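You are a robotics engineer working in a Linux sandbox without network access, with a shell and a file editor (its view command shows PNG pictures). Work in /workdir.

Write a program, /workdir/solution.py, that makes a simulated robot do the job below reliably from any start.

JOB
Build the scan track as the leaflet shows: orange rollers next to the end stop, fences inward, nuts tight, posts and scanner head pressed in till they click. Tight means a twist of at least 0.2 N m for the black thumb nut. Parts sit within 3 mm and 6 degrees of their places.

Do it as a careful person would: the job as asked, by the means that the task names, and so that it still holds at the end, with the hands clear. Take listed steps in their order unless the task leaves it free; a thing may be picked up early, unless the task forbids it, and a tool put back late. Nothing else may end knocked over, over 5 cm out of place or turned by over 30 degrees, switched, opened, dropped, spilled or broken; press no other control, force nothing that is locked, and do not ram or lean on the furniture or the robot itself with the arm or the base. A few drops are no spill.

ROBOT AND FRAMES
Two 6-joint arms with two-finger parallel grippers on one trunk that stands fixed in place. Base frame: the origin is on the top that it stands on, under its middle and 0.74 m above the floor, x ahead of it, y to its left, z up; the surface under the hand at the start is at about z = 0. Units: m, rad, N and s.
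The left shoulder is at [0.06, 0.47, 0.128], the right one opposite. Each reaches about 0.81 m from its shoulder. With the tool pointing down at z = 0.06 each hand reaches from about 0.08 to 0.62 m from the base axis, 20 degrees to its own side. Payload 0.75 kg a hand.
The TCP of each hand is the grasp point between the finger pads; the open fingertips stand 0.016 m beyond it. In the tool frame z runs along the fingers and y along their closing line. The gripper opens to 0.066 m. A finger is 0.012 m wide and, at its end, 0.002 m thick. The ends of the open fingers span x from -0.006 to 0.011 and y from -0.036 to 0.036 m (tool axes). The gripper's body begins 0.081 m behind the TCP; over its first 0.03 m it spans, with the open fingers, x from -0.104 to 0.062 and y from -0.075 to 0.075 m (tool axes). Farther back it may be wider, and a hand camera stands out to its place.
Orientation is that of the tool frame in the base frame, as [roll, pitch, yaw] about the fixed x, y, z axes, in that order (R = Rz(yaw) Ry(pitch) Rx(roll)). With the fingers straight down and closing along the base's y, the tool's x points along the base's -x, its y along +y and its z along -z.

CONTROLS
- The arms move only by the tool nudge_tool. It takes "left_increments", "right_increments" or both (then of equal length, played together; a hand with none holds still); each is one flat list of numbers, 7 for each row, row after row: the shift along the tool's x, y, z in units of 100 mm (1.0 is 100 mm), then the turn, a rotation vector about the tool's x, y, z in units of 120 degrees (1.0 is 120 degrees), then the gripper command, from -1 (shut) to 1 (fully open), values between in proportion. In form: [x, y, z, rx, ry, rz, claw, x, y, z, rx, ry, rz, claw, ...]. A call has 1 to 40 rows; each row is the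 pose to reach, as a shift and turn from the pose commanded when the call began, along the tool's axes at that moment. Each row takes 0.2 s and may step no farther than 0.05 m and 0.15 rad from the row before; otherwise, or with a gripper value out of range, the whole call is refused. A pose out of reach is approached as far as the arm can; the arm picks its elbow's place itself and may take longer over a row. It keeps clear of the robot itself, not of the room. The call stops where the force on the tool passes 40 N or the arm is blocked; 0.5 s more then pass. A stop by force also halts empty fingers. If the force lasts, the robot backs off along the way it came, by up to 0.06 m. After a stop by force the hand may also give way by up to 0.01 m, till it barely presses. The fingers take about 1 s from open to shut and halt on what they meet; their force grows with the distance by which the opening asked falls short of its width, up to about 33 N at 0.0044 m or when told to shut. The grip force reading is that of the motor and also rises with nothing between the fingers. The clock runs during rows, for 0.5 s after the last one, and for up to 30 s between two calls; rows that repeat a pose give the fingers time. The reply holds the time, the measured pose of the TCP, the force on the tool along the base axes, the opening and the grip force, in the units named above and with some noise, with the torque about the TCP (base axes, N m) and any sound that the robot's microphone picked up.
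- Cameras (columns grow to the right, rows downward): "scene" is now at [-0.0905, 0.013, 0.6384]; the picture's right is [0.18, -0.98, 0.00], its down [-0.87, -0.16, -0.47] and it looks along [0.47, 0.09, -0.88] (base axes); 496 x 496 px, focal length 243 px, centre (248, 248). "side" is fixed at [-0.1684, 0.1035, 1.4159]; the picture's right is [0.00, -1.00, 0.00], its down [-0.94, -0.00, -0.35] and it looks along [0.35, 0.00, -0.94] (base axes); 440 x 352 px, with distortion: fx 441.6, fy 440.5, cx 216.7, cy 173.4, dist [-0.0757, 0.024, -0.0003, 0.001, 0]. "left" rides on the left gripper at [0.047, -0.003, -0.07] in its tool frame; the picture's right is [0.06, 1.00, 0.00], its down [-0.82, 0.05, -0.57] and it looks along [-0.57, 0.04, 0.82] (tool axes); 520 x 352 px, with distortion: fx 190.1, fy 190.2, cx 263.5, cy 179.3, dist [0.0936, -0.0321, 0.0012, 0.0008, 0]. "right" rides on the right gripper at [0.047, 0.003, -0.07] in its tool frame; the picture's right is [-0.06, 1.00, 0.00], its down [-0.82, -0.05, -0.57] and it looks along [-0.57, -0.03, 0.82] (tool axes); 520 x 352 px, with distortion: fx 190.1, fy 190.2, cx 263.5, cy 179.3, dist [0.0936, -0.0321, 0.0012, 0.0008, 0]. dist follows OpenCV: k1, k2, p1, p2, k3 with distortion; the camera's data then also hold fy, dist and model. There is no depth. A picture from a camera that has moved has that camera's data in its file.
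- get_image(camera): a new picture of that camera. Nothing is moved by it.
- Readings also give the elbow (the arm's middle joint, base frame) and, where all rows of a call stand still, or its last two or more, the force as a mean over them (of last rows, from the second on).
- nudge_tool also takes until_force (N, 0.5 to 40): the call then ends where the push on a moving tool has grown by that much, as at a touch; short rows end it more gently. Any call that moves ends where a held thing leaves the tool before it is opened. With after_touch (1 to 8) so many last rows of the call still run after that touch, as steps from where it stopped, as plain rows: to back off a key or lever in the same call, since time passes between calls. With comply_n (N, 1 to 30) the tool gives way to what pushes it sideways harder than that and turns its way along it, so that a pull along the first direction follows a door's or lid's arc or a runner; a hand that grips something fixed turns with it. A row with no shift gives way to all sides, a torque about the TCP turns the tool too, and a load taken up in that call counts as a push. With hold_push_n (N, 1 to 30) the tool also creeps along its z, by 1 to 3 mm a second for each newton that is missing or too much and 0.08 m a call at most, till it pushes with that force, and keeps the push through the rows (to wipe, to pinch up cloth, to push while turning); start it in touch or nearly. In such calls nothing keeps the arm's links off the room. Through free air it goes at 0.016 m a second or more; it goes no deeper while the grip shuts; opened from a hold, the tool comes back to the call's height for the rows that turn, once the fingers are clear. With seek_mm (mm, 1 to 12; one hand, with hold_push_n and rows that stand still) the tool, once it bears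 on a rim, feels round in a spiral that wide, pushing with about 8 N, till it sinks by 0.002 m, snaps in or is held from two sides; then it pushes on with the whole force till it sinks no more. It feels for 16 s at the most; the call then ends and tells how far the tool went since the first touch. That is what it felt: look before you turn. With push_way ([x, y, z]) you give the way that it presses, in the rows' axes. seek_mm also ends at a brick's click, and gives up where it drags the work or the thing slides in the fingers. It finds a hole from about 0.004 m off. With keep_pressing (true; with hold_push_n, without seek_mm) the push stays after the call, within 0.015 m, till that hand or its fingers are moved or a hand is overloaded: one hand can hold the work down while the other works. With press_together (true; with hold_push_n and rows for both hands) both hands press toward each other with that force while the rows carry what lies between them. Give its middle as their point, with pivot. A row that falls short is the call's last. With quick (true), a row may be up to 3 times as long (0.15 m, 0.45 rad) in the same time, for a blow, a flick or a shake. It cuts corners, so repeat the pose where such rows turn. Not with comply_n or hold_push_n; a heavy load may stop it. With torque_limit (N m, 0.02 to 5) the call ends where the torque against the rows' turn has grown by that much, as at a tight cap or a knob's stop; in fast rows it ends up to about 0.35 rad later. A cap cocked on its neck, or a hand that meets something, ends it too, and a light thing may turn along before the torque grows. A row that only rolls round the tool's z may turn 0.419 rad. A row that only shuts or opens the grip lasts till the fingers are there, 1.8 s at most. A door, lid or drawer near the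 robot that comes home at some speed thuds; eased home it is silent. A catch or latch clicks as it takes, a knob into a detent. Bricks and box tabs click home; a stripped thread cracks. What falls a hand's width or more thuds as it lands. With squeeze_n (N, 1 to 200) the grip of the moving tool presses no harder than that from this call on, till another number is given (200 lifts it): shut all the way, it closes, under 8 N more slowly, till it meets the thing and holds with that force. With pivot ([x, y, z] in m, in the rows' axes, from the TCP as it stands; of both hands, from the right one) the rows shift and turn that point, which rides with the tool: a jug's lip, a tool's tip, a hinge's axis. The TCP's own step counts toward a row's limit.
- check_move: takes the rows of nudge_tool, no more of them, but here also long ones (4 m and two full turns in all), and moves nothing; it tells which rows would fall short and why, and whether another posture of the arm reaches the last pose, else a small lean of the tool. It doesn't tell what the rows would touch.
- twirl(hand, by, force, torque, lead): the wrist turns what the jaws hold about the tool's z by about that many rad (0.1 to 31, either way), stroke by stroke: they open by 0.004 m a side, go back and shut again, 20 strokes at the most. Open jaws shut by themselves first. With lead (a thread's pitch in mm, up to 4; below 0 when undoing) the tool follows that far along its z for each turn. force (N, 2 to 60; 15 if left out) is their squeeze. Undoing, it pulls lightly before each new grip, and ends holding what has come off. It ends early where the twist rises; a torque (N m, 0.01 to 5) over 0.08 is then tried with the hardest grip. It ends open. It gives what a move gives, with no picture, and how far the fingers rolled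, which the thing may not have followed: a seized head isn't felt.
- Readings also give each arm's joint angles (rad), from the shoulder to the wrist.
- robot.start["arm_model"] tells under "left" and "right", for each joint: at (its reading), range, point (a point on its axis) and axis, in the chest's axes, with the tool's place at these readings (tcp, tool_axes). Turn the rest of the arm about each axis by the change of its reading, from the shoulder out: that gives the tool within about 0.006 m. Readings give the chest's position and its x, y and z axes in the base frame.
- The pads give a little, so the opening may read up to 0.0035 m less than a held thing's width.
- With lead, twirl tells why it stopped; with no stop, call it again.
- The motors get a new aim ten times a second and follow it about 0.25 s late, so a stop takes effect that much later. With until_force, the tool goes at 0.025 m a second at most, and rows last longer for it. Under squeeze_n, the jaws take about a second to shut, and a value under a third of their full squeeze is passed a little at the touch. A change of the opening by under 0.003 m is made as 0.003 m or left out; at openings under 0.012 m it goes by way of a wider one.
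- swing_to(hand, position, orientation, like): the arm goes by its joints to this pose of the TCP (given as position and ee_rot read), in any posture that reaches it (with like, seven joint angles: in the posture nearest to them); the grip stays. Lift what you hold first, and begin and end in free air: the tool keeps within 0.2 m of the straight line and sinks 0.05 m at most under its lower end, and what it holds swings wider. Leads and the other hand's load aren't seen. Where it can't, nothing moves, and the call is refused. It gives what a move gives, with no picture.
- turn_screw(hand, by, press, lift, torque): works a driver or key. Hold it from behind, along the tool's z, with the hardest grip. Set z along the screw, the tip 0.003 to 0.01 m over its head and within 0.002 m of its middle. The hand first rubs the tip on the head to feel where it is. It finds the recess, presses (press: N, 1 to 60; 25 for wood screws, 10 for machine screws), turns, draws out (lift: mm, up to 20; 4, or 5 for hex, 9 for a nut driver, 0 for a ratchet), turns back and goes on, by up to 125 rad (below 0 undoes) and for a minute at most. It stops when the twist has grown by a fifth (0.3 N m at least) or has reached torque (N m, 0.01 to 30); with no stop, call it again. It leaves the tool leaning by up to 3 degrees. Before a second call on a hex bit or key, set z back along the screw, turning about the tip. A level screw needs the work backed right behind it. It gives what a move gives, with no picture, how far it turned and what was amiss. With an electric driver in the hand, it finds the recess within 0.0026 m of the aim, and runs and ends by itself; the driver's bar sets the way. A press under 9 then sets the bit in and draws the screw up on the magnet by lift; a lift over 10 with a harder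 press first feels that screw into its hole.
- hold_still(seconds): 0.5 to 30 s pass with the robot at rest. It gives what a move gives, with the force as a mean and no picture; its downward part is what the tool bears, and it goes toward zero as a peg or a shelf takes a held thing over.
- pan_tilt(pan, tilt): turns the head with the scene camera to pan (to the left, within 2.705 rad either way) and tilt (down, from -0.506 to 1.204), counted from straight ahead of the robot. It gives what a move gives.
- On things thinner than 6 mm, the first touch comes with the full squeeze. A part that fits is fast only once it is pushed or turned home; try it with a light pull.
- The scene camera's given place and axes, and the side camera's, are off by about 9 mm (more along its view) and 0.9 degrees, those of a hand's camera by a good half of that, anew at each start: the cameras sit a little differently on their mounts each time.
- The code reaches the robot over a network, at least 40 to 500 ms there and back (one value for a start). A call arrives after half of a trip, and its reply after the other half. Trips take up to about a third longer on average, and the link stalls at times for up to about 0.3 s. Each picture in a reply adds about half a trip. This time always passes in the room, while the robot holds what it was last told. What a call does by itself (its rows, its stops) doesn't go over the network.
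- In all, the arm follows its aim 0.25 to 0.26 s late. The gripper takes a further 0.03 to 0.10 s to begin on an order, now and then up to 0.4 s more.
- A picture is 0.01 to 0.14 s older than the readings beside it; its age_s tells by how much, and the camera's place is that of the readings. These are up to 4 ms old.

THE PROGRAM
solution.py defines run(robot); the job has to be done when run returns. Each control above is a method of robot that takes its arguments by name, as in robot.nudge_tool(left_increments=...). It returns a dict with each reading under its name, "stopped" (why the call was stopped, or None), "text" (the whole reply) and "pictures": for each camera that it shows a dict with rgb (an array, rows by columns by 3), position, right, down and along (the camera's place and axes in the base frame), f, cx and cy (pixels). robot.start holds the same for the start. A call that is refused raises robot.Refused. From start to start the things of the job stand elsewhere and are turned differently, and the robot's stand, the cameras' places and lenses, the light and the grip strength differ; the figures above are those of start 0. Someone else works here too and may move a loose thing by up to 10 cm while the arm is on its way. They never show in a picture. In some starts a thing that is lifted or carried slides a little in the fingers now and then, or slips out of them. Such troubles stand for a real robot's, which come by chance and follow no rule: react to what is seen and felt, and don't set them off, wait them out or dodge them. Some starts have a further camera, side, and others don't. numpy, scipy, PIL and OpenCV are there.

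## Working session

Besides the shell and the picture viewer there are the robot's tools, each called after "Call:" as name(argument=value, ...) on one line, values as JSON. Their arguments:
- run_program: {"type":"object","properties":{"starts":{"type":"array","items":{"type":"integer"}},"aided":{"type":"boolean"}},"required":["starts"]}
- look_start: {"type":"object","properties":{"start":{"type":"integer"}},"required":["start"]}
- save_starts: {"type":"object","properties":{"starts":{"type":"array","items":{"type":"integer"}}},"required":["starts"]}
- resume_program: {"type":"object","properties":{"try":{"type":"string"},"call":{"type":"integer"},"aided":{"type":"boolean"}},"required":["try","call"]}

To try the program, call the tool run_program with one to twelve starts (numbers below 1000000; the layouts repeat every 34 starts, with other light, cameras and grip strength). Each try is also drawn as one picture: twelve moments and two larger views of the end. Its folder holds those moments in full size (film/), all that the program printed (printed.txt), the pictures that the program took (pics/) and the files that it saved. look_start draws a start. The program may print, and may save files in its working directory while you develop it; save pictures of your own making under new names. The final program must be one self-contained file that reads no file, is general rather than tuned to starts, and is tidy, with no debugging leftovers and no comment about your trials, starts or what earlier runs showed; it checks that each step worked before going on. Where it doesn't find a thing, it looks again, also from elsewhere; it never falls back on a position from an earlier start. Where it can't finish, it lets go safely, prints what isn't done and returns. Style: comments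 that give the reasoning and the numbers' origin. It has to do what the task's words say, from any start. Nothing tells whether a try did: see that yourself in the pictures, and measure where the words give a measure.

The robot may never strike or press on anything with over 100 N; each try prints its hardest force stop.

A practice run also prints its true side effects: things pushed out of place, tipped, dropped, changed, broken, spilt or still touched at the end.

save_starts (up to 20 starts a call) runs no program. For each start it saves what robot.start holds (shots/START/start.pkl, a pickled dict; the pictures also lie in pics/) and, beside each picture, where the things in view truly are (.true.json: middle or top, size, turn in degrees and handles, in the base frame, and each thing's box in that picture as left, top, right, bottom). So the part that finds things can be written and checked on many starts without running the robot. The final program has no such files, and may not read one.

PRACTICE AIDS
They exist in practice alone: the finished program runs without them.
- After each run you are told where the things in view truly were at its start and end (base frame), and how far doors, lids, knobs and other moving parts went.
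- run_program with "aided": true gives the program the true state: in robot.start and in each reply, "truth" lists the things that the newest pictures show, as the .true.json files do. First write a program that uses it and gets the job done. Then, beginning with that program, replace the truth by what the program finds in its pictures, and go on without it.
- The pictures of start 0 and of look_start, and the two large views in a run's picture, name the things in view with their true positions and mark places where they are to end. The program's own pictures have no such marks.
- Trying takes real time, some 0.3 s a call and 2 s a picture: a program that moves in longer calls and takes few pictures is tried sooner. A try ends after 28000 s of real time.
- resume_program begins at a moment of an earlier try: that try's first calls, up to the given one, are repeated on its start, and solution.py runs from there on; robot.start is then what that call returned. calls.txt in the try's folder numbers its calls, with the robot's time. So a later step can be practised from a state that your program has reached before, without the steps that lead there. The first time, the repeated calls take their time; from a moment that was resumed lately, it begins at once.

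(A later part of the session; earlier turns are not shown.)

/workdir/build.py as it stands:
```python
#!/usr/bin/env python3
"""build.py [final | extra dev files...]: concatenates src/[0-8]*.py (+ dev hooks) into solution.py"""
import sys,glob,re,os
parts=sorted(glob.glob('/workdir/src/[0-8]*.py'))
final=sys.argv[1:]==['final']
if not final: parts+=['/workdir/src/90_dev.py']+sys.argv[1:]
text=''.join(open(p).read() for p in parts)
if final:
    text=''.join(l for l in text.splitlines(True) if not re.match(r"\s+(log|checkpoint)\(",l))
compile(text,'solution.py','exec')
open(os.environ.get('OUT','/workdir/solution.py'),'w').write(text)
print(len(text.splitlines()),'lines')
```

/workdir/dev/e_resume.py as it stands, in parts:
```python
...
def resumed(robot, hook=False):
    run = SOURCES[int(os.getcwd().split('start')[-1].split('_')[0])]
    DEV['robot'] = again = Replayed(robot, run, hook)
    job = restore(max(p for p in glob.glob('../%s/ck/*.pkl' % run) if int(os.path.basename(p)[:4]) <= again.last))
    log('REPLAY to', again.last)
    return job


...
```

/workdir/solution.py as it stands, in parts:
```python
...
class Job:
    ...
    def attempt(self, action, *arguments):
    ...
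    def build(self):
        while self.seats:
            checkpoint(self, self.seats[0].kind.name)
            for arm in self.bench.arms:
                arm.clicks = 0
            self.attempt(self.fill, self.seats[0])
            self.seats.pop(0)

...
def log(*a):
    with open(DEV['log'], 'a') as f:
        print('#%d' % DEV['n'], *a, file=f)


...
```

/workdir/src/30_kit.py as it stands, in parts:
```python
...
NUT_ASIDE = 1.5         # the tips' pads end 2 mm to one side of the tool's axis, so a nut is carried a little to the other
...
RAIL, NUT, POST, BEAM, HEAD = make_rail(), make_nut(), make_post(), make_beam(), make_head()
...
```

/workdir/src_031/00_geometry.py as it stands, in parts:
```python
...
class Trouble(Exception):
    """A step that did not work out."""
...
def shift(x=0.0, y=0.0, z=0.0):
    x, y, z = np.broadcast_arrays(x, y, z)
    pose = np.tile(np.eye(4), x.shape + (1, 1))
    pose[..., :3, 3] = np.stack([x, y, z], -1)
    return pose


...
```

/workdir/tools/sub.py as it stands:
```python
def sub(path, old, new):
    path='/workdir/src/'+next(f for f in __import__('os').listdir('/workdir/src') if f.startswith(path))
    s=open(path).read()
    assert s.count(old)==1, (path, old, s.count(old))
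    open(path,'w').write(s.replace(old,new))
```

```bash
cd /workdir && PYTHONPATH=tools:$PYTHONPATH python3 - <<'EOF'
from sub import sub
sub('60', '''                raise Trouble(f"the {kind.name} is not seen in the fingers")
''', '''                raise Trouble(f"the {kind.name} is not seen in the fingers")
            # With its middle beyond the pads' edge, the stud would push a nut out of the fingers: it needs a new grip.
            if kind is NUT and goal.carrier and (part.local @ shift(z=7))[X, 3] < PAD_EDGE:
                raise Trouble("the nut has slid in the fingers")
''')
sub('30', '''NUT_ASIDE = 1.5         # the tips' pads end 2 mm to one side of the tool's axis, so a nut is carried a little to the other
''', '''PAD_EDGE, NUT_ASIDE = -2, 1.5           # along the tool's x: where the tips' pads end, and where a nut is carried
''')
EOF
cat dev/e_resume.py; cat dev/e_x2.py; sed -n 634,642p runs/031_start216/calls.txt | cut -c1-150
```

```text
class Switch(Exception):
    pass


class Replayed:
    """Gives the recorded replies up to the resumed call, then the live robot's."""
    def __init__(self, live, run, hook):
        self.live, self.start, self.Refused, self.hook = live, live.start, live.Refused, hook
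        f, self.log = open('../%s/log.pkl' % run, 'rb'), []
        while True:
            name, kw, r = pickle.load(f)
            self.log.append((name, kw, r))
            if name != 'get_image' and isinstance(r, dict) and abs(r.get('t', -1) - live.start['t']) < 0.6 and len(self.log) > 1:
                break
        self.last = len(self.log) - 1

    def __getattr__(self, name):
        def call(**kw):
            if DEV['n'] >= self.last:
                if self.hook:
                    self.hook = False
                    raise Switch
                return getattr(self.live, name)(**kw)
            DEV['n'] += 1
            was, _, r = self.log[DEV['n']]
            assert was == name, (DEV['n'], was, name)
            for p in (r.get('pictures') or {}).values():
                p['rgb'] = cv2.imdecode(p['rgb'], 1)
            return r
        return call


def resumed(robot, hook=False):
    run = SOURCES[int(os.getcwd().split('start')[-1].split('_')[0])]
    DEV['robot'] = again = Replayed(robot, run, hook)
    job = restore(max(p for p in glob.glob('../%s/ck/*.pkl' % run) if int(os.path.basename(p)[:4]) <= again.last))
    log('REPLAY to', again.last)
    return job


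SOURCES = {186: '025_start186', 177: '025_start177', 138: '024_start138', 203: '025_start203'}


def experiment(robot):
    job = resumed(robot)
    again = DEV['robot']
    replaying = lambda: DEV['n'] < again.last
    fix, bear, wedged = Arm.fix_aim, Job.bear_down, Job.wedged

    def fix_aim(self):
        if replaying() and again.log[DEV['n'] + 1][0] != 'swing_to':
            self.aim_known = True
        return fix(self)

    def old_wedged(self, arm, carrier):
        if not replaying():
            return wedged(self, arm, carrier)
        arm.glide(raised(arm.pose, 10), learn=False)
        self.bench.picture(arm.hand)
        return False
    Arm.fix_aim, Job.wedged = fix_aim, old_wedged
    Job.bear_down = lambda self, arm: np.zeros(3) if replaying() else bear(self, arm)
    try:
        job.build()
        print('built')
    except Trouble as t:
        print('stopped', t)
    job.attempt(job.stand_clear)
634 1147.8 s nudge_tool
635 1148.9 s nudge_tool
636 1152.3 s nudge_tool
637 1153.4 s nudge_tool
638 1153.7 s get_image
639 1155.6 s nudge_tool
640 1156.8 s nudge_tool
641 1157.9 s nudge_tool
642 1159.1 s nudge_tool
```

```bash
cd /workdir && cat > dev/e_x3.py <<'EOF'


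SOURCES = {216: '031_start216', 209: '031_start209'}


def experiment(robot):
    job = resumed(robot)
    job.seats = job.seats[:1]
    try:
        job.build()
        print('seat filled')
    except Trouble as t:
        print('stopped', t)
    job.attempt(job.stand_clear)
EOF
python3 build.py dev/e_resume.py dev/e_x3.py; sed -n 758,763p runs/031_start209/calls.txt
```

```text
2289 lines
758 1273.4 s nudge_tool
759 1274.3 s nudge_tool
760 1277.6 s nudge_tool
761 1278.5 s nudge_tool
762 1278.7 s get_image
763 1281.0 s nudge_tool
```

Call:
resume_program(try="031_start216", call=637)

```text
start 216: the program ran to its end; ended at 1344 s after 102 calls; force stops 0; side effects: none; picture: runs/032_start216/film.png
truly, at the start (base frame, m): track frame middle [0.23, 0.007, 0.03], turned -94.0 degrees; steel roller middle [0.178, 0.29, 0.024], turned 180.0 degrees; steel roller middle [0.268, 0.29, 0.024], turned 0.0 degrees; steel roller middle [0.316, 0.29, 0.024], turned 180.0 degrees; steel roller middle [0.406, 0.29, 0.024], turned 0.0 degrees; steel roller middle [0.454, 0.29, 0.024], turned 180.0 degrees; brake roller middle [0.222, 0.29, 0.024], turned 0.0 degrees; brake roller middle [0.36, 0.29, 0.024], turned 0.0 degrees; end stop middle [0.501, -0.331, 0.033], turned -3.0 degrees; guide rail middle [0.412, 0.0, 0.015], turned -93.0 degrees; guide rail middle [0.466, 0.005, 0.015], turned -90.0 degrees; arch beam middle [0.294, -0.394, 0.008], turned -95.0 degrees; black thumb nut middle [0.025, -0.204, 0.007], turned -66.0 degrees; black thumb nut middle [-0.002, -0.32, 0.007], turned 159.0 degrees; black thumb nut middle [0.199, -0.291, 0.007], turned 73.0 degrees; black thumb nut middle [0.175, -0.369, 0.007], turned 19.0 degrees
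truly, at the end (base frame, m): track frame middle [0.23, 0.007, 0.03], turned -94.0 degrees; steel roller middle [0.235, 0.069, 0.038], turned -94.0 degrees; steel roller middle [0.239, 0.117, 0.038], turned 86.0 degrees; steel roller middle [0.227, -0.026, 0.038], turned -94.0 degrees; steel roller middle [0.242, 0.165, 0.038], turned 86.0 degrees; steel roller middle [0.231, 0.021, 0.038], turned -94.0 degrees; brake roller middle [0.22, -0.122, 0.038], turned -94.0 degrees; brake roller middle [0.223, -0.074, 0.038], turned 86.0 degrees; end stop middle [0.218, -0.161, 0.04], turned 86.0 degrees; guide rail middle [0.155, 0.027, 0.06], turned -94.0 degrees; guide rail middle [0.307, 0.015, 0.06], turned 86.0 degrees; arch beam middle [0.294, -0.394, 0.008], turned -95.0 degrees; black thumb nut middle [0.164, 0.147, 0.058], turned -179.0 degrees; black thumb nut middle [0.298, -0.104, 0.058], turned -129.0 degrees; black thumb nut middle [0.316, 0.136, 0.058], turned -5.0 degrees; black thumb nut middle [0.376, -0.1, 0.007], turned 122.0 degrees
the nut has slid in the fingers; trying again
seat filled
```

```bash
cd /workdir && grep "TROUBLE\|SET DOWN\|PLAN\|RESULT\|STOPPED\|closed\|tighten" runs/032_start216/dev.log | cut -c1-150 | head -24; python3 build.py final && python3 tools/lint.py solution.py && rm -rf src_033 && cp -r src src_033 && cp solution.py /workdir/final_033.py
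grep -c "log(" solution.py; grep -n "open(\|pickle\|import " solution.py
```

```text
#606 PLAN nut right cost 4.2 final True (176.6 -370.2 20.3|yaw -156.3 tilt 180.0) (297.4 -103.2 70.8|yaw -4.0 tilt 180.0)
#619   closed 25.0 31.0 [-0.2 0.3 0.3|0.1 0.1 -0.1] [ 0.77 -0.25  2.65]
#638 TROUBLE the nut has slid in the fingers
#639 SET DOWN nut cost 1.3 (375.0 -100.0 0.0|yaw 150.0 tilt 0.0)
#649 PLAN nut right cost 4.2 final True (-2.1 -320.0 20.4|yaw -91.8 tilt 180.0) (296.1 -104.3 70.8|yaw -4.3 tilt 180.0)
#658   closed 23.4 31.1 [-0.7 0.0 -0.3|-0.2 0.1 0.4] [-0.53 -0.36  2.88]
#675 RESULT nut [0.0 -0.0 8.4|0.0 -0.0 -0.0]
#675 PLAN nut right cost 4.8 final False (296.3 -103.9 79.1|yaw -4.3 tilt 179.9) None
#729 STOPPED nudge_tool stopped in row 7 (right hand): the torque grew by the amount asked; the commanded pose is now the measured one
#731   tighten -1.938 0.32 23.0 0.1
#732   tighten -1.893 0.36 23.0 0.1
#733   tighten -1.844 0.43 23.0 0.2
2083 lines
unused names []
unused attrs []
unused defs []
undefined []
long []
words []
3
10:import copy
11:import itertools
12:import re
14:import cv2
15:import numpy as np
16:from scipy.optimize import least_squares
17:from scipy.spatial import ConvexHull
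18:from scipy.spatial.transform import Rotation
```

Call:
run_program(starts=[239,241,244,247,250,253,255,258,261,264,267,269])

```text
start 239: the program ran to its end; ended at 1722 s after 1043 calls; force stops 0; side effects: none; picture: runs/033_start239/film.png
truly, at the start (base frame, m): track frame middle [0.227, 0.225, 0.03], turned -10.0 degrees; steel roller middle [0.278, 0.54, 0.024], turned 180.0 degrees; steel roller middle [0.368, 0.54, 0.024], turned 0.0 degrees; steel roller middle [0.416, 0.54, 0.024], turned 180.0 degrees; steel roller middle [0.506, 0.54, 0.024], turned 0.0 degrees; steel roller middle [0.554, 0.54, 0.024], turned 180.0 degrees; brake roller middle [0.322, 0.54, 0.024], turned 0.0 degrees; brake roller middle [0.46, 0.54, 0.024], turned 0.0 degrees; end stop middle [0.643, -0.113, 0.033], turned 63.0 degrees; guide rail middle [0.499, 0.202, 0.015], turned -93.0 degrees; guide rail middle [0.566, 0.255, 0.015], turned -90.0 degrees; arch beam middle [0.384, -0.1, 0.008], turned -90.0 degrees; black thumb nut middle [0.15, 0.007, 0.007], turned 91.0 degrees; black thumb nut middle [0.236, -0.045, 0.007], turned 53.0 degrees; black thumb nut middle [0.244, 0.035, 0.007], turned 98.0 degrees; black thumb nut middle [0.337, 0.025, 0.007], turned 93.0 degrees
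truly, at the end (base frame, m): track frame middle [0.227, 0.226, 0.03], turned -10.0 degrees; steel roller middle [0.071, 0.254, 0.038], turned -10.0 degrees; steel roller middle [0.118, 0.246, 0.038], turned 170.0 degrees; steel roller middle [0.165, 0.237, 0.038], turned -10.0 degrees; steel roller middle [0.212, 0.228, 0.038], turned 170.0 degrees; steel roller middle [0.26, 0.22, 0.038], turned -10.0 degrees; brake roller middle [0.355, 0.203, 0.038], turned 170.0 degrees; brake roller middle [0.306, 0.211, 0.038], turned 170.0 degrees; end stop middle [0.393, 0.195, 0.04], turned 170.0 degrees; guide rail middle [0.2, 0.154, 0.06], turned -10.0 degrees; guide rail middle [0.225, 0.303, 0.06], turned 170.0 degrees; arch beam middle [0.213, 0.227, 0.155], turned -100.0 degrees; black thumb nut middle [0.344, 0.282, 0.058], turned 137.0 degrees; black thumb nut middle [0.317, 0.132, 0.058], turned -90.0 degrees; black thumb nut middle [0.081, 0.175, 0.058], turned -175.0 degrees; black thumb nut middle [0.107, 0.324, 0.058], turned -154.0 degrees
the scan track is built

start 241: the program ran to its end; ended at 2252 s after 1235 calls; force stops 0; side effects: none; picture: runs/033_start241/film.png
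truly, at the start (base frame, m): track frame middle [0.295, 0.048, 0.03], turned -93.0 degrees; steel roller middle [0.228, 0.34, 0.024], turned 180.0 degrees; steel roller middle [0.318, 0.34, 0.024], turned 0.0 degrees; steel roller middle [0.366, 0.34, 0.024], turned 180.0 degrees; steel roller middle [0.456, 0.34, 0.024], turned 0.0 degrees; steel roller middle [0.504, 0.34, 0.024], turned 180.0 degrees; brake roller middle [0.272, 0.34, 0.024], turned 0.0 degrees; brake roller middle [0.41, 0.34, 0.024], turned 0.0 degrees; end stop middle [0.547, -0.293, 0.033], turned -6.0 degrees; guide rail middle [0.466, 0.042, 0.015], turned -93.0 degrees; guide rail middle [0.516, 0.055, 0.015], turned -90.0 degrees; arch beam middle [0.36, -0.32, 0.008], turned -87.0 degrees; black thumb nut middle [0.217, -0.22, 0.007], turned -51.0 degrees; black thumb nut middle [0.068, -0.257, 0.007], turned 34.0 degrees; black thumb nut middle [0.265, -0.187, 0.007], turned 80.0 degrees; black thumb nut middle [0.301, -0.258, 0.007], turned -133.0 degrees
truly, at the end (base frame, m): track frame middle [0.295, 0.048, 0.03], turned -93.0 degrees; steel roller middle [0.293, 0.015, 0.038], turned -93.0 degrees; steel roller middle [0.303, 0.207, 0.038], turned 87.0 degrees; steel roller middle [0.295, 0.063, 0.038], turned -93.0 degrees; steel roller middle [0.298, 0.11, 0.038], turned 87.0 degrees; steel roller middle [0.302, 0.158, 0.038], turned -93.0 degrees; brake roller middle [0.29, -0.034, 0.038], turned 87.0 degrees; brake roller middle [0.289, -0.082, 0.038], turned 87.0 degrees; end stop middle [0.286, -0.121, 0.04], turned -93.0 degrees; guide rail middle [0.22, 0.067, 0.06], turned -93.0 degrees; guide rail middle [0.371, 0.059, 0.06], turned 87.0 degrees; arch beam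 middle [0.36, -0.32, 0.008], turned -87.0 degrees; black thumb nut middle [0.213, -0.053, 0.058], turned -165.0 degrees; black thumb nut middle [0.226, 0.186, 0.058], turned -139.0 degrees; black thumb nut middle [0.378, 0.178, 0.058], turned -2.0 degrees; black thumb nut middle [0.365, -0.061, 0.058], turned 97.0 degrees
the nut is not where it was; trying again
the post is not where it was; trying again
the frame is not where it was; trying again
the frame was not found; trying again
the frame was not found; trying again
the frame was not found; trying again
the frame was not found; trying again
the frame was not found; trying again
stopped: the frame was not found. Not done: post, beam, scanner head

start 244: the program ran to its end; ended at 1738 s after 1051 calls; force stops 0; side effects: none; picture: runs/033_start244/film.png
truly, at the start (base frame, m): track frame middle [0.326, 0.057, 0.03], turned -90.0 degrees; steel roller middle [0.278, 0.34, 0.024], turned 180.0 degrees; steel roller middle [0.368, 0.34, 0.024], turned 0.0 degrees; steel roller middle [0.416, 0.34, 0.024], turned 180.0 degrees; steel roller middle [0.506, 0.34, 0.024], turned 0.0 degrees; steel roller middle [0.554, 0.34, 0.024], turned 180.0 degrees; brake roller middle [0.322, 0.34, 0.024], turned 0.0 degrees; brake roller middle [0.46, 0.34, 0.024], turned 0.0 degrees; end stop middle [0.62, -0.266, 0.033], turned 111.0 degrees; guide rail middle [0.503, 0.032, 0.015], turned -93.0 degrees; guide rail middle [0.558, 0.055, 0.015], turned -89.0 degrees; arch beam middle [0.314, -0.418, 0.008], turned -174.0 degrees; black thumb nut middle [0.203, -0.207, 0.007], turned 69.0 degrees; black thumb nut middle [0.14, -0.277, 0.007], turned -33.0 degrees; black thumb nut middle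 [0.208, -0.16, 0.007], turned -83.0 degrees; black thumb nut middle [0.267, -0.257, 0.007], turned 71.0 degrees
truly, at the end (base frame, m): track frame middle [0.324, 0.055, 0.03], turned -90.0 degrees; steel roller middle [0.324, 0.022, 0.038], turned -90.0 degrees; steel roller middle [0.325, 0.215, 0.038], turned 90.0 degrees; steel roller middle [0.326, 0.166, 0.038], turned -90.0 degrees; steel roller middle [0.325, 0.07, 0.038], turned 90.0 degrees; steel roller middle [0.324, 0.118, 0.038], turned -90.0 degrees; brake roller middle [0.324, -0.026, 0.038], turned 90.0 degrees; brake roller middle [0.324, -0.074, 0.038], turned 90.0 degrees; end stop middle [0.323, -0.113, 0.04], turned 90.0 degrees; guide rail middle [0.249, 0.07, 0.06], turned -90.0 degrees; guide rail middle [0.401, 0.069, 0.06], turned 90.0 degrees; arch beam middle [0.325, 0.069, 0.155], turned 0.0 degrees; black thumb nut middle [0.399, -0.05, 0.058], turned 174.0 degrees; black thumb nut middle [0.247, -0.049, 0.058], turned 77.0 degrees; black thumb nut middle [0.249, 0.191, 0.058], turned -156.0 degrees; black thumb nut middle [0.401, 0.19, 0.058], turned -49.0 degrees
the scan track is built

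start 247: the program ran to its end; ended at 1509 s after 946 calls; force stops 0; side effects: none; picture: runs/033_start247/film.png
truly, at the start (base frame, m): track frame middle [0.241, -0.034, 0.03], turned -86.0 degrees; steel roller middle [0.178, 0.29, 0.024], turned -180.0 degrees; steel roller middle [0.268, 0.29, 0.024], turned 0.0 degrees; steel roller middle [0.316, 0.29, 0.024], turned -180.0 degrees; steel roller middle [0.406, 0.29, 0.024], turned 0.0 degrees; steel roller middle [0.454, 0.29, 0.024], turned -180.0 degrees; brake roller middle [0.222, 0.29, 0.024], turned 0.0 degrees; brake roller middle [0.36, 0.29, 0.024], turned 0.0 degrees; end stop middle [0.438, -0.316, 0.033], turned 18.0 degrees; guide rail middle [0.413, 0.005, 0.015], turned -90.0 degrees; guide rail middle [0.455, -0.056, 0.015], turned 91.0 degrees; arch beam middle [0.297, -0.396, 0.008], turned 92.0 degrees; black thumb nut middle [0.014, -0.248, 0.007], turned 156.0 degrees; black thumb nut middle [0.152, -0.381, 0.007], turned -1.0 degrees; black thumb nut middle [0.142, -0.257, 0.007], turned -86.0 degrees; black thumb nut middle [0.237, -0.307, 0.007], turned 65.0 degrees
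truly, at the end (base frame, m): track frame middle [0.241, -0.034, 0.03], turned -86.0 degrees; steel roller middle [0.24, -0.019, 0.038], turned -86.0 degrees; steel roller middle [0.236, 0.028, 0.038], turned 94.0 degrees; steel roller middle [0.229, 0.124, 0.038], turned -86.0 degrees; steel roller middle [0.233, 0.077, 0.038], turned 94.0 degrees; steel roller middle [0.243, -0.067, 0.038], turned -86.0 degrees; brake roller middle [0.246, -0.115, 0.038], turned 94.0 degrees; brake roller middle [0.249, -0.164, 0.038], turned -86.0 degrees; end stop middle [0.253, -0.202, 0.04], turned 94.0 degrees; guide rail middle [0.164, -0.025, 0.06], turned -86.0 degrees; guide rail middle [0.316, -0.013, 0.06], turned 94.0 degrees; arch beam middle [0.239, -0.02, 0.155], turned -176.0 degrees; black thumb nut middle [0.173, -0.145, 0.058], turned -20.0 degrees; black thumb nut middle [0.307, 0.106, 0.058], turned 78.0 degrees; black thumb nut middle [0.324, -0.134, 0.058], turned 0.0 degrees; black thumb nut middle [0.155, 0.095, 0.058], turned 15.0 degrees
the scan track is built

start 250: the program ran to its end; ended at 1582 s after 978 calls; force stops 1, the hardest at 40 N; side effects: none; picture: runs/033_start250/film.png
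truly, at the start (base frame, m): track frame middle [0.23, 0.007, 0.03], turned -94.0 degrees; steel roller middle [0.178, 0.29, 0.024], turned 180.0 degrees; steel roller middle [0.268, 0.29, 0.024], turned 0.0 degrees; steel roller middle [0.316, 0.29, 0.024], turned 180.0 degrees; steel roller middle [0.406, 0.29, 0.024], turned 0.0 degrees; steel roller middle [0.454, 0.29, 0.024], turned 180.0 degrees; brake roller middle [0.222, 0.29, 0.024], turned 0.0 degrees; brake roller middle [0.36, 0.29, 0.024], turned 0.0 degrees; end stop middle [0.501, -0.331, 0.033], turned -3.0 degrees; guide rail middle [0.412, 0.0, 0.015], turned -93.0 degrees; guide rail middle [0.466, 0.005, 0.015], turned -90.0 degrees; arch beam middle [0.294, -0.394, 0.008], turned -95.0 degrees; black thumb nut middle [0.025, -0.204, 0.007], turned -66.0 degrees; black thumb nut middle [-0.002, -0.32, 0.007], turned 159.0 degrees; black thumb nut middle [0.199, -0.291, 0.007], turned 73.0 degrees; black thumb nut middle [0.175, -0.369, 0.007], turned 19.0 degrees
truly, at the end (base frame, m): track frame middle [0.231, 0.007, 0.03], turned -94.0 degrees; steel roller middle [0.231, 0.022, 0.038], turned -94.0 degrees; steel roller middle [0.238, 0.118, 0.038], turned 86.0 degrees; steel roller middle [0.235, 0.07, 0.038], turned -94.0 degrees; steel roller middle [0.241, 0.166, 0.038], turned 86.0 degrees; steel roller middle [0.227, -0.026, 0.038], turned -94.0 degrees; brake roller middle [0.223, -0.121, 0.038], turned -94.0 degrees; brake roller middle [0.226, -0.073, 0.038], turned 86.0 degrees; end stop middle [0.218, -0.161, 0.04], turned -94.0 degrees; guide rail middle [0.156, 0.027, 0.06], turned -94.0 degrees; guide rail middle [0.308, 0.016, 0.06], turned 86.0 degrees; arch beam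 middle [0.233, 0.023, 0.155], turned -4.0 degrees; black thumb nut middle [0.316, 0.137, 0.058], turned 56.0 degrees; black thumb nut middle [0.147, -0.092, 0.058], turned -110.0 degrees; black thumb nut middle [0.165, 0.148, 0.058], turned -136.0 degrees; black thumb nut middle [0.299, -0.103, 0.058], turned 178.0 degrees
the scan track is built

start 253: the program ran to its end; ended at 1859 s after 1023 calls; force stops 0; side effects: none; picture: runs/033_start253/film.png
truly, at the start (base frame, m): track frame middle [0.285, 0.004, 0.03], turned -87.0 degrees; steel roller middle [0.228, 0.29, 0.024], turned 180.0 degrees; steel roller middle [0.318, 0.29, 0.024], turned 0.0 degrees; steel roller middle [0.366, 0.29, 0.024], turned 180.0 degrees; steel roller middle [0.456, 0.29, 0.024], turned 0.0 degrees; steel roller middle [0.504, 0.29, 0.024], turned 180.0 degrees; brake roller middle [0.272, 0.29, 0.024], turned 0.0 degrees; brake roller middle [0.41, 0.29, 0.024], turned 0.0 degrees; end stop middle [0.597, -0.283, 0.033], turned 87.0 degrees; guide rail middle [0.46, -0.026, 0.015], turned -92.0 degrees; guide rail middle [0.516, 0.005, 0.015], turned -90.0 degrees; arch beam middle [0.426, -0.479, 0.008], turned 23.0 degrees; black thumb nut middle [0.123, -0.15, 0.007], turned 98.0 degrees; black thumb nut middle [0.203, -0.29, 0.007], turned 35.0 degrees; black thumb nut middle [0.235, -0.234, 0.007], turned -64.0 degrees; black thumb nut middle [0.308, -0.326, 0.007], turned 121.0 degrees
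truly, at the end (base frame, m): track frame middle [0.285, 0.004, 0.03], turned -87.0 degrees; steel roller middle [0.287, -0.03, 0.038], turned -87.0 degrees; steel roller middle [0.282, 0.066, 0.038], turned 93.0 degrees; steel roller middle [0.278, 0.163, 0.038], turned -87.0 degrees; steel roller middle [0.281, 0.115, 0.038], turned -87.0 degrees; steel roller middle [0.284, 0.018, 0.038], turned 93.0 degrees; brake roller middle [0.291, -0.126, 0.038], turned -87.0 degrees; brake roller middle [0.29, -0.077, 0.038], turned -87.0 degrees; end stop middle [0.294, -0.166, 0.04], turned 93.0 degrees; guide rail middle [0.209, 0.014, 0.06], turned -87.0 degrees; guide rail middle [0.361, 0.022, 0.06], turned 93.0 degrees; arch beam middle [0.285, 0.018, 0.155], turned -177.0 degrees; black thumb nut middle [0.202, 0.134, 0.058], turned 75.0 degrees; black thumb nut middle [0.366, -0.098, 0.058], turned -108.0 degrees; black thumb nut middle [0.354, 0.142, 0.058], turned 46.0 degrees; black thumb nut middle [0.214, -0.105, 0.058], turned -88.0 degrees
the left arm cannot reach on in a straight line; trying again
the left arm was stopped on its way: stopped in row 4 (left hand): the held thing left the tool; the commanded pose is now the measured one; trying again
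the scan track is built

start 255: the program ran to its end; ended at 1554 s after 969 calls; force stops 0; side effects: none; picture: runs/033_start255/film.png
truly, at the start (base frame, m): track frame middle [0.216, 0.03, 0.03], turned -96.0 degrees; steel roller middle [0.278, 0.34, 0.024], turned -180.0 degrees; steel roller middle [0.368, 0.34, 0.024], turned 0.0 degrees; steel roller middle [0.416, 0.34, 0.024], turned -180.0 degrees; steel roller middle [0.506, 0.34, 0.024], turned 0.0 degrees; steel roller middle [0.554, 0.34, 0.024], turned -180.0 degrees; brake roller middle [0.322, 0.34, 0.024], turned 0.0 degrees; brake roller middle [0.46, 0.34, 0.024], turned 0.0 degrees; end stop middle [0.591, -0.284, 0.033], turned -100.0 degrees; guide rail middle [0.474, 0.051, 0.015], turned -84.0 degrees; guide rail middle [0.537, 0.032, 0.015], turned -90.0 degrees; arch beam middle [0.404, -0.187, 0.008], turned -95.0 degrees; black thumb nut middle [0.227, -0.221, 0.007], turned 109.0 degrees; black thumb nut middle [0.279, -0.296, 0.007], turned -178.0 degrees; black thumb nut middle [0.322, -0.206, 0.007], turned 90.0 degrees; black thumb nut middle [0.325, -0.252, 0.007], turned 78.0 degrees
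truly, at the end (base frame, m): track frame middle [0.216, 0.03, 0.03], turned -96.0 degrees; steel roller middle [0.212, -0.003, 0.038], turned -96.0 degrees; steel roller middle [0.216, 0.045, 0.038], turned -96.0 degrees; steel roller middle [0.231, 0.188, 0.038], turned 84.0 degrees; steel roller middle [0.227, 0.14, 0.038], turned -96.0 degrees; steel roller middle [0.221, 0.092, 0.038], turned 84.0 degrees; brake roller middle [0.203, -0.099, 0.038], turned 84.0 degrees; brake roller middle [0.207, -0.05, 0.038], turned -96.0 degrees; end stop middle [0.199, -0.139, 0.04], turned -95.0 degrees; guide rail middle [0.142, 0.052, 0.06], turned -96.0 degrees; guide rail middle [0.292, 0.037, 0.06], turned 84.0 degrees; arch beam middle [0.216, 0.044, 0.155], turned -6.0 degrees; black thumb nut middle [0.305, 0.157, 0.058], turned -102.0 degrees; black thumb nut middle [0.153, 0.172, 0.058], turned 67.0 degrees; black thumb nut middle [0.13, -0.067, 0.058], turned 138.0 degrees; black thumb nut middle [0.281, -0.082, 0.058], turned -84.0 degrees
the right arm was stopped on its way: stopped in row 5 (right hand): the held thing left the tool; the commanded pose is now the measured one; trying again
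the scan track is built

start 258: the program ran to its end; ended at 1768 s after 1047 calls; force stops 0; side effects: none; picture: runs/033_start258/film.png
truly, at the start (base frame, m): track frame middle [0.357, 0.013, 0.03], turned -89.0 degrees; steel roller middle [0.278, 0.29, 0.024], turned -180.0 degrees; steel roller middle [0.368, 0.29, 0.024], turned 0.0 degrees; steel roller middle [0.416, 0.29, 0.024], turned -180.0 degrees; steel roller middle [0.506, 0.29, 0.024], turned 0.0 degrees; steel roller middle [0.554, 0.29, 0.024], turned -180.0 degrees; brake roller middle [0.322, 0.29, 0.024], turned 0.0 degrees; brake roller middle [0.46, 0.29, 0.024], turned 0.0 degrees; end stop middle [0.624, -0.312, 0.033], turned -113.0 degrees; guide rail middle [0.522, -0.055, 0.015], turned -91.0 degrees; guide rail middle [0.566, 0.005, 0.015], turned -90.0 degrees; arch beam middle [0.323, -0.447, 0.008], turned -171.0 degrees; black thumb nut middle [0.177, -0.182, 0.007], turned -154.0 degrees; black thumb nut middle [0.194, -0.331, 0.007], turned 121.0 degrees; black thumb nut middle [0.357, -0.259, 0.007], turned 101.0 degrees; black thumb nut middle [0.359, -0.358, 0.007], turned -37.0 degrees
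truly, at the end (base frame, m): track frame middle [0.357, 0.012, 0.03], turned -88.0 degrees; steel roller middle [0.357, -0.021, 0.038], turned -88.0 degrees; steel roller middle [0.357, 0.027, 0.038], turned 92.0 degrees; steel roller middle [0.352, 0.171, 0.038], turned -88.0 degrees; steel roller middle [0.356, 0.075, 0.038], turned -88.0 degrees; steel roller middle [0.354, 0.123, 0.038], turned 92.0 degrees; brake roller middle [0.36, -0.117, 0.038], turned -88.0 degrees; brake roller middle [0.359, -0.069, 0.038], turned 92.0 degrees; end stop middle [0.363, -0.156, 0.04], turned -88.0 degrees; guide rail middle [0.281, 0.026, 0.06], turned -88.0 degrees; guide rail middle [0.433, 0.029, 0.06], turned 92.0 degrees; arch beam middle [0.357, 0.026, 0.155], turned 2.0 degrees; black thumb nut middle [0.284, -0.095, 0.058], turned -46.0 degrees; black thumb nut middle [0.277, 0.145, 0.058], turned 56.0 degrees; black thumb nut middle [0.429, 0.149, 0.058], turned 135.0 degrees; black thumb nut middle [0.436, -0.091, 0.058], turned 44.0 degrees
the rail is not where it was; trying again
the rail could not be lifted: stopped in row 3 (left hand): the held thing left the tool; the commanded pose is now the measured one; trying again
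the scan track is built

start 261: the program ran to its end; ended at 1623 s after 940 calls; force stops 0; side effects: none; picture: runs/033_start261/film.png
truly, at the start (base frame, m): track frame middle [0.218, -0.068, 0.03], turned 90.0 degrees; steel roller middle [0.278, 0.24, 0.024], turned 180.0 degrees; steel roller middle [0.368, 0.24, 0.024], turned 0.0 degrees; steel roller middle [0.416, 0.24, 0.024], turned 180.0 degrees; steel roller middle [0.506, 0.24, 0.024], turned 0.0 degrees; steel roller middle [0.554, 0.24, 0.024], turned 180.0 degrees; brake roller middle [0.322, 0.24, 0.024], turned 0.0 degrees; brake roller middle [0.46, 0.24, 0.024], turned 0.0 degrees; end stop middle [0.676, -0.385, 0.033], turned 94.0 degrees; guide rail middle [0.454, -0.097, 0.015], turned -87.0 degrees; guide rail middle [0.508, -0.094, 0.015], turned -90.0 degrees; arch beam middle [0.38, -0.414, 0.008], turned -92.0 degrees; black thumb nut middle [0.272, -0.325, 0.007], turned 78.0 degrees; black thumb nut middle [0.265, -0.436, 0.007], turned -87.0 degrees; black thumb nut middle [0.402, -0.197, 0.007], turned 86.0 degrees; black thumb nut middle [0.196, -0.327, 0.007], turned -154.0 degrees
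truly, at the end (base frame, m): track frame middle [0.218, -0.068, 0.03], turned 90.0 degrees; steel roller middle [0.218, -0.227, 0.038], turned -90.0 degrees; steel roller middle [0.219, -0.035, 0.038], turned -90.0 degrees; steel roller middle [0.218, -0.084, 0.038], turned -90.0 degrees; steel roller middle [0.218, -0.131, 0.038], turned -90.0 degrees; steel roller middle [0.219, -0.18, 0.038], turned -90.0 degrees; brake roller middle [0.218, 0.012, 0.038], turned -90.0 degrees; brake roller middle [0.219, 0.061, 0.038], turned -90.0 degrees; end stop middle [0.218, 0.101, 0.04], turned 90.0 degrees; guide rail middle [0.142, -0.084, 0.06], turned -90.0 degrees; guide rail middle [0.294, -0.083, 0.06], turned 90.0 degrees; arch beam middle [0.217, -0.083, 0.155], turned 0.0 degrees; black thumb nut middle [0.142, 0.037, 0.058], turned -3.0 degrees; black thumb nut middle [0.293, -0.203, 0.058], turned 100.0 degrees; black thumb nut middle [0.141, -0.203, 0.058], turned 134.0 degrees; black thumb nut middle [0.294, 0.037, 0.058], turned 8.0 degrees
the nut is not where it was; trying again
the scan track is built

start 264: the program ran to its end; ended at 1723 s after 982 calls; force stops 1, the hardest at 40 N; side effects: none; picture: runs/033_start264/film.png
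truly, at the start (base frame, m): track frame middle [0.336, 0.048, 0.03], turned -82.0 degrees; steel roller middle [0.278, 0.34, 0.024], turned -180.0 degrees; steel roller middle [0.368, 0.34, 0.024], turned 0.0 degrees; steel roller middle [0.416, 0.34, 0.024], turned -180.0 degrees; steel roller middle [0.506, 0.34, 0.024], turned 0.0 degrees; steel roller middle [0.554, 0.34, 0.024], turned -180.0 degrees; brake roller middle [0.322, 0.34, 0.024], turned 0.0 degrees; brake roller middle [0.46, 0.34, 0.024], turned 0.0 degrees; end stop middle [0.671, -0.246, 0.033], turned -106.0 degrees; guide rail middle [0.523, 0.069, 0.015], turned -90.0 degrees; guide rail middle [0.566, 0.055, 0.015], turned -90.0 degrees; arch beam middle [0.402, -0.362, 0.008], turned -93.0 degrees; black thumb nut middle [0.137, -0.117, 0.007], turned -87.0 degrees; black thumb nut middle [0.194, -0.204, 0.007], turned -103.0 degrees; black thumb nut middle [0.266, -0.197, 0.007], turned 58.0 degrees; black thumb nut middle [0.346, -0.298, 0.007], turned 77.0 degrees
truly, at the end (base frame, m): track frame middle [0.335, 0.047, 0.03], turned -82.0 degrees; steel roller middle [0.326, 0.11, 0.038], turned -81.0 degrees; steel roller middle [0.342, 0.014, 0.038], turned 98.0 degrees; steel roller middle [0.334, 0.063, 0.038], turned -82.0 degrees; steel roller middle [0.312, 0.204, 0.038], turned -82.0 degrees; steel roller middle [0.32, 0.157, 0.038], turned 98.0 degrees; brake roller middle [0.354, -0.08, 0.038], turned -82.0 degrees; brake roller middle [0.346, -0.033, 0.038], turned 98.0 degrees; end stop middle [0.361, -0.119, 0.04], turned -82.0 degrees; guide rail middle [0.259, 0.051, 0.06], turned -82.0 degrees; guide rail middle [0.408, 0.072, 0.06], turned 98.0 degrees;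 arch beam middle [0.333, 0.063, 0.155], turned 8.0 degrees; black thumb nut middle [0.426, -0.046, 0.058], turned 0.0 degrees; black thumb nut middle [0.275, -0.068, 0.058], turned -86.0 degrees; black thumb nut middle [0.391, 0.192, 0.058], turned 173.0 degrees; black thumb nut middle [0.241, 0.17, 0.058], turned -23.0 degrees
the nut is not where it was; trying again
the scan track is built

start 267: the program ran to its end; ended at 1767 s after 985 calls; force stops 1, the hardest at 40 N; side effects: none; picture: runs/033_start267/film.png
truly, at the start (base frame, m): track frame middle [0.263, 0.101, 0.03], turned -94.0 degrees; steel roller middle [0.228, 0.39, 0.024], turned 180.0 degrees; steel roller middle [0.318, 0.39, 0.024], turned 0.0 degrees; steel roller middle [0.366, 0.39, 0.024], turned 180.0 degrees; steel roller middle [0.456, 0.39, 0.024], turned 0.0 degrees; steel roller middle [0.504, 0.39, 0.024], turned 180.0 degrees; brake roller middle [0.272, 0.39, 0.024], turned 0.0 degrees; brake roller middle [0.41, 0.39, 0.024], turned 0.0 degrees; end stop middle [0.552, -0.274, 0.033], turned 137.0 degrees; guide rail middle [0.432, 0.121, 0.015], turned -91.0 degrees; guide rail middle [0.487, 0.081, 0.015], turned -88.0 degrees; arch beam middle [0.345, -0.245, 0.008], turned -90.0 degrees; black thumb nut middle [0.139, -0.171, 0.007], turned 107.0 degrees; black thumb nut middle [0.11, -0.257, 0.007], turned 14.0 degrees; black thumb nut middle [0.291, -0.158, 0.007], turned 11.0 degrees; black thumb nut middle [0.25, -0.302, 0.007], turned 117.0 degrees
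truly, at the end (base frame, m): track frame middle [0.263, 0.102, 0.03], turned -94.0 degrees; steel roller middle [0.275, 0.26, 0.038], turned 86.0 degrees; steel roller middle [0.269, 0.164, 0.038], turned 86.0 degrees; steel roller middle [0.266, 0.116, 0.038], turned -94.0 degrees; steel roller middle [0.272, 0.212, 0.038], turned 86.0 degrees; steel roller middle [0.262, 0.068, 0.038], turned -94.0 degrees; brake roller middle [0.257, 0.021, 0.038], turned 86.0 degrees; brake roller middle [0.254, -0.027, 0.038], turned 86.0 degrees; end stop middle [0.251, -0.067, 0.04], turned 86.0 degrees; guide rail middle [0.189, 0.122, 0.06], turned -94.0 degrees; guide rail middle [0.34, 0.111, 0.06], turned 86.0 degrees; arch beam middle [0.264, 0.115, 0.155], turned 176.0 degrees; black thumb nut middle [0.349, 0.231, 0.058], turned 67.0 degrees; black thumb nut middle [0.332, -0.009, 0.058], turned -155.0 degrees; black thumb nut middle [0.197, 0.242, 0.058], turned -64.0 degrees; black thumb nut middle [0.18, 0.002, 0.058], turned -121.0 degrees
the scan track is built

start 269: the program ran to its end; ended at 1884 s after 1040 calls; force stops 0; side effects: none; picture: runs/033_start269/film.png
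truly, at the start (base frame, m): track frame middle [0.355, 0.056, 0.03], turned -89.0 degrees; steel roller middle [0.278, 0.34, 0.024], turned -180.0 degrees; steel roller middle [0.368, 0.34, 0.024], turned 0.0 degrees; steel roller middle [0.416, 0.34, 0.024], turned -180.0 degrees; steel roller middle [0.506, 0.34, 0.024], turned 0.0 degrees; steel roller middle [0.554, 0.34, 0.024], turned -180.0 degrees; brake roller middle [0.322, 0.34, 0.024], turned 0.0 degrees; brake roller middle [0.46, 0.34, 0.024], turned 0.0 degrees; end stop middle [0.611, -0.301, 0.033], turned 6.0 degrees; guide rail middle [0.523, 0.071, 0.015], turned -91.0 degrees; guide rail middle [0.566, 0.055, 0.015], turned -90.0 degrees; arch beam middle [0.582, -0.441, 0.008], turned -174.0 degrees; black thumb nut middle [0.157, -0.079, 0.007], turned 81.0 degrees; black thumb nut middle [0.323, -0.165, 0.007], turned -51.0 degrees; black thumb nut middle [0.253, -0.247, 0.007], turned -20.0 degrees; black thumb nut middle [0.421, -0.191, 0.007], turned 76.0 degrees
truly, at the end (base frame, m): track frame middle [0.355, 0.056, 0.03], turned -89.0 degrees; steel roller middle [0.353, 0.215, 0.038], turned -89.0 degrees; steel roller middle [0.353, 0.168, 0.038], turned 91.0 degrees; steel roller middle [0.353, 0.119, 0.038], turned -89.0 degrees; steel roller middle [0.356, 0.023, 0.038], turned 91.0 degrees; steel roller middle [0.356, 0.071, 0.038], turned -89.0 degrees; brake roller middle [0.356, -0.025, 0.038], turned 91.0 degrees; brake roller middle [0.358, -0.073, 0.038], turned -89.0 degrees; end stop middle [0.358, -0.112, 0.04], turned -89.0 degrees; guide rail middle [0.43, 0.072, 0.06], turned 91.0 degrees; guide rail middle [0.279, 0.07, 0.06], turned -89.0 degrees; arch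 beam middle [0.354, 0.072, 0.155], turned 1.0 degrees; black thumb nut middle [0.429, 0.192, 0.058], turned 18.0 degrees; black thumb nut middle [0.277, 0.19, 0.058], turned -56.0 degrees; black thumb nut middle [0.432, -0.048, 0.057], turned 126.0 degrees; black thumb nut middle [0.28, -0.05, 0.058], turned 105.0 degrees
the hand does not come to rest around a nut; trying again
the scan track is built
```

```bash
cd /workdir
ls runs/033_start241 runs/033_start241/film; ls runs/033_start241/pics | wc -l; ls runs/033_start241/pics | tail -5; wc -l runs/033_start241/calls.txt; awk '$1>840 && $1<1010' runs/033_start241/calls.txt | grep -v nudge | awk '{printf "%s:%s ",$1,$4} END {print ""}'
```

```text
runs/033_start241:
calls.txt
film
film.png
pics
printed.txt
solution.py

runs/033_start241/film:
00_0s.png
01_136s.png
02_334s.png
03_654s.png
04_1108s.png
05_1544s.png
06_1765s.png
07_1883s.png
08_1903s.png
09_2029s.png
10_2152s.png
11_2252s.png
450
996_scene.png
998_scene.json
998_scene.png
999_side.json
999_side.png
1235 runs/033_start241/calls.txt
845:get_image 847:swing_to 849:swing_to 850:get_image 852:get_image 868:swing_to 870:swing_to 871:get_image 873:get_image 880:swing_to 881:get_image 890:get_image 902:get_image 905:swing_to 906:get_image 917:get_image 923:swing_to 925:swing_to 926:get_image 928:swing_to 929:get_image 931:swing_to 932:get_image 934:pan_tilt 935:get_image 936:pan_tilt 937:get_image 938:pan_tilt 939:get_image 940:pan_tilt 941:get_image 942:get_image 943:swing_to 945:swing_to 946:get_image 948:swing_to 949:get_image 951:swing_to 953:swing_to 954:get_image 956:swing_to 957:get_image 959:swing_to 961:swing_to 962:get_image 964:swing_to 965:get_image 967:swing_to 969:swing_to 970:get_image 972:swing_to 973:get_image 975:swing_to 977:swing_to 978:get_image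 980:swing_to 981:get_image 983:swing_to 984:get_image 986:pan_tilt 987:get_image 988:pan_tilt 989:get_image 990:pan_tilt 991:get_image 992:pan_tilt 993:get_image 994:get_image 995:swing_to 997:swing_to 998:get_image 1000:swing_to 1001:get_image 1003:swing_to 1005:swing_to 1006:get_image 1008:swing_to 1009:get_image 
```

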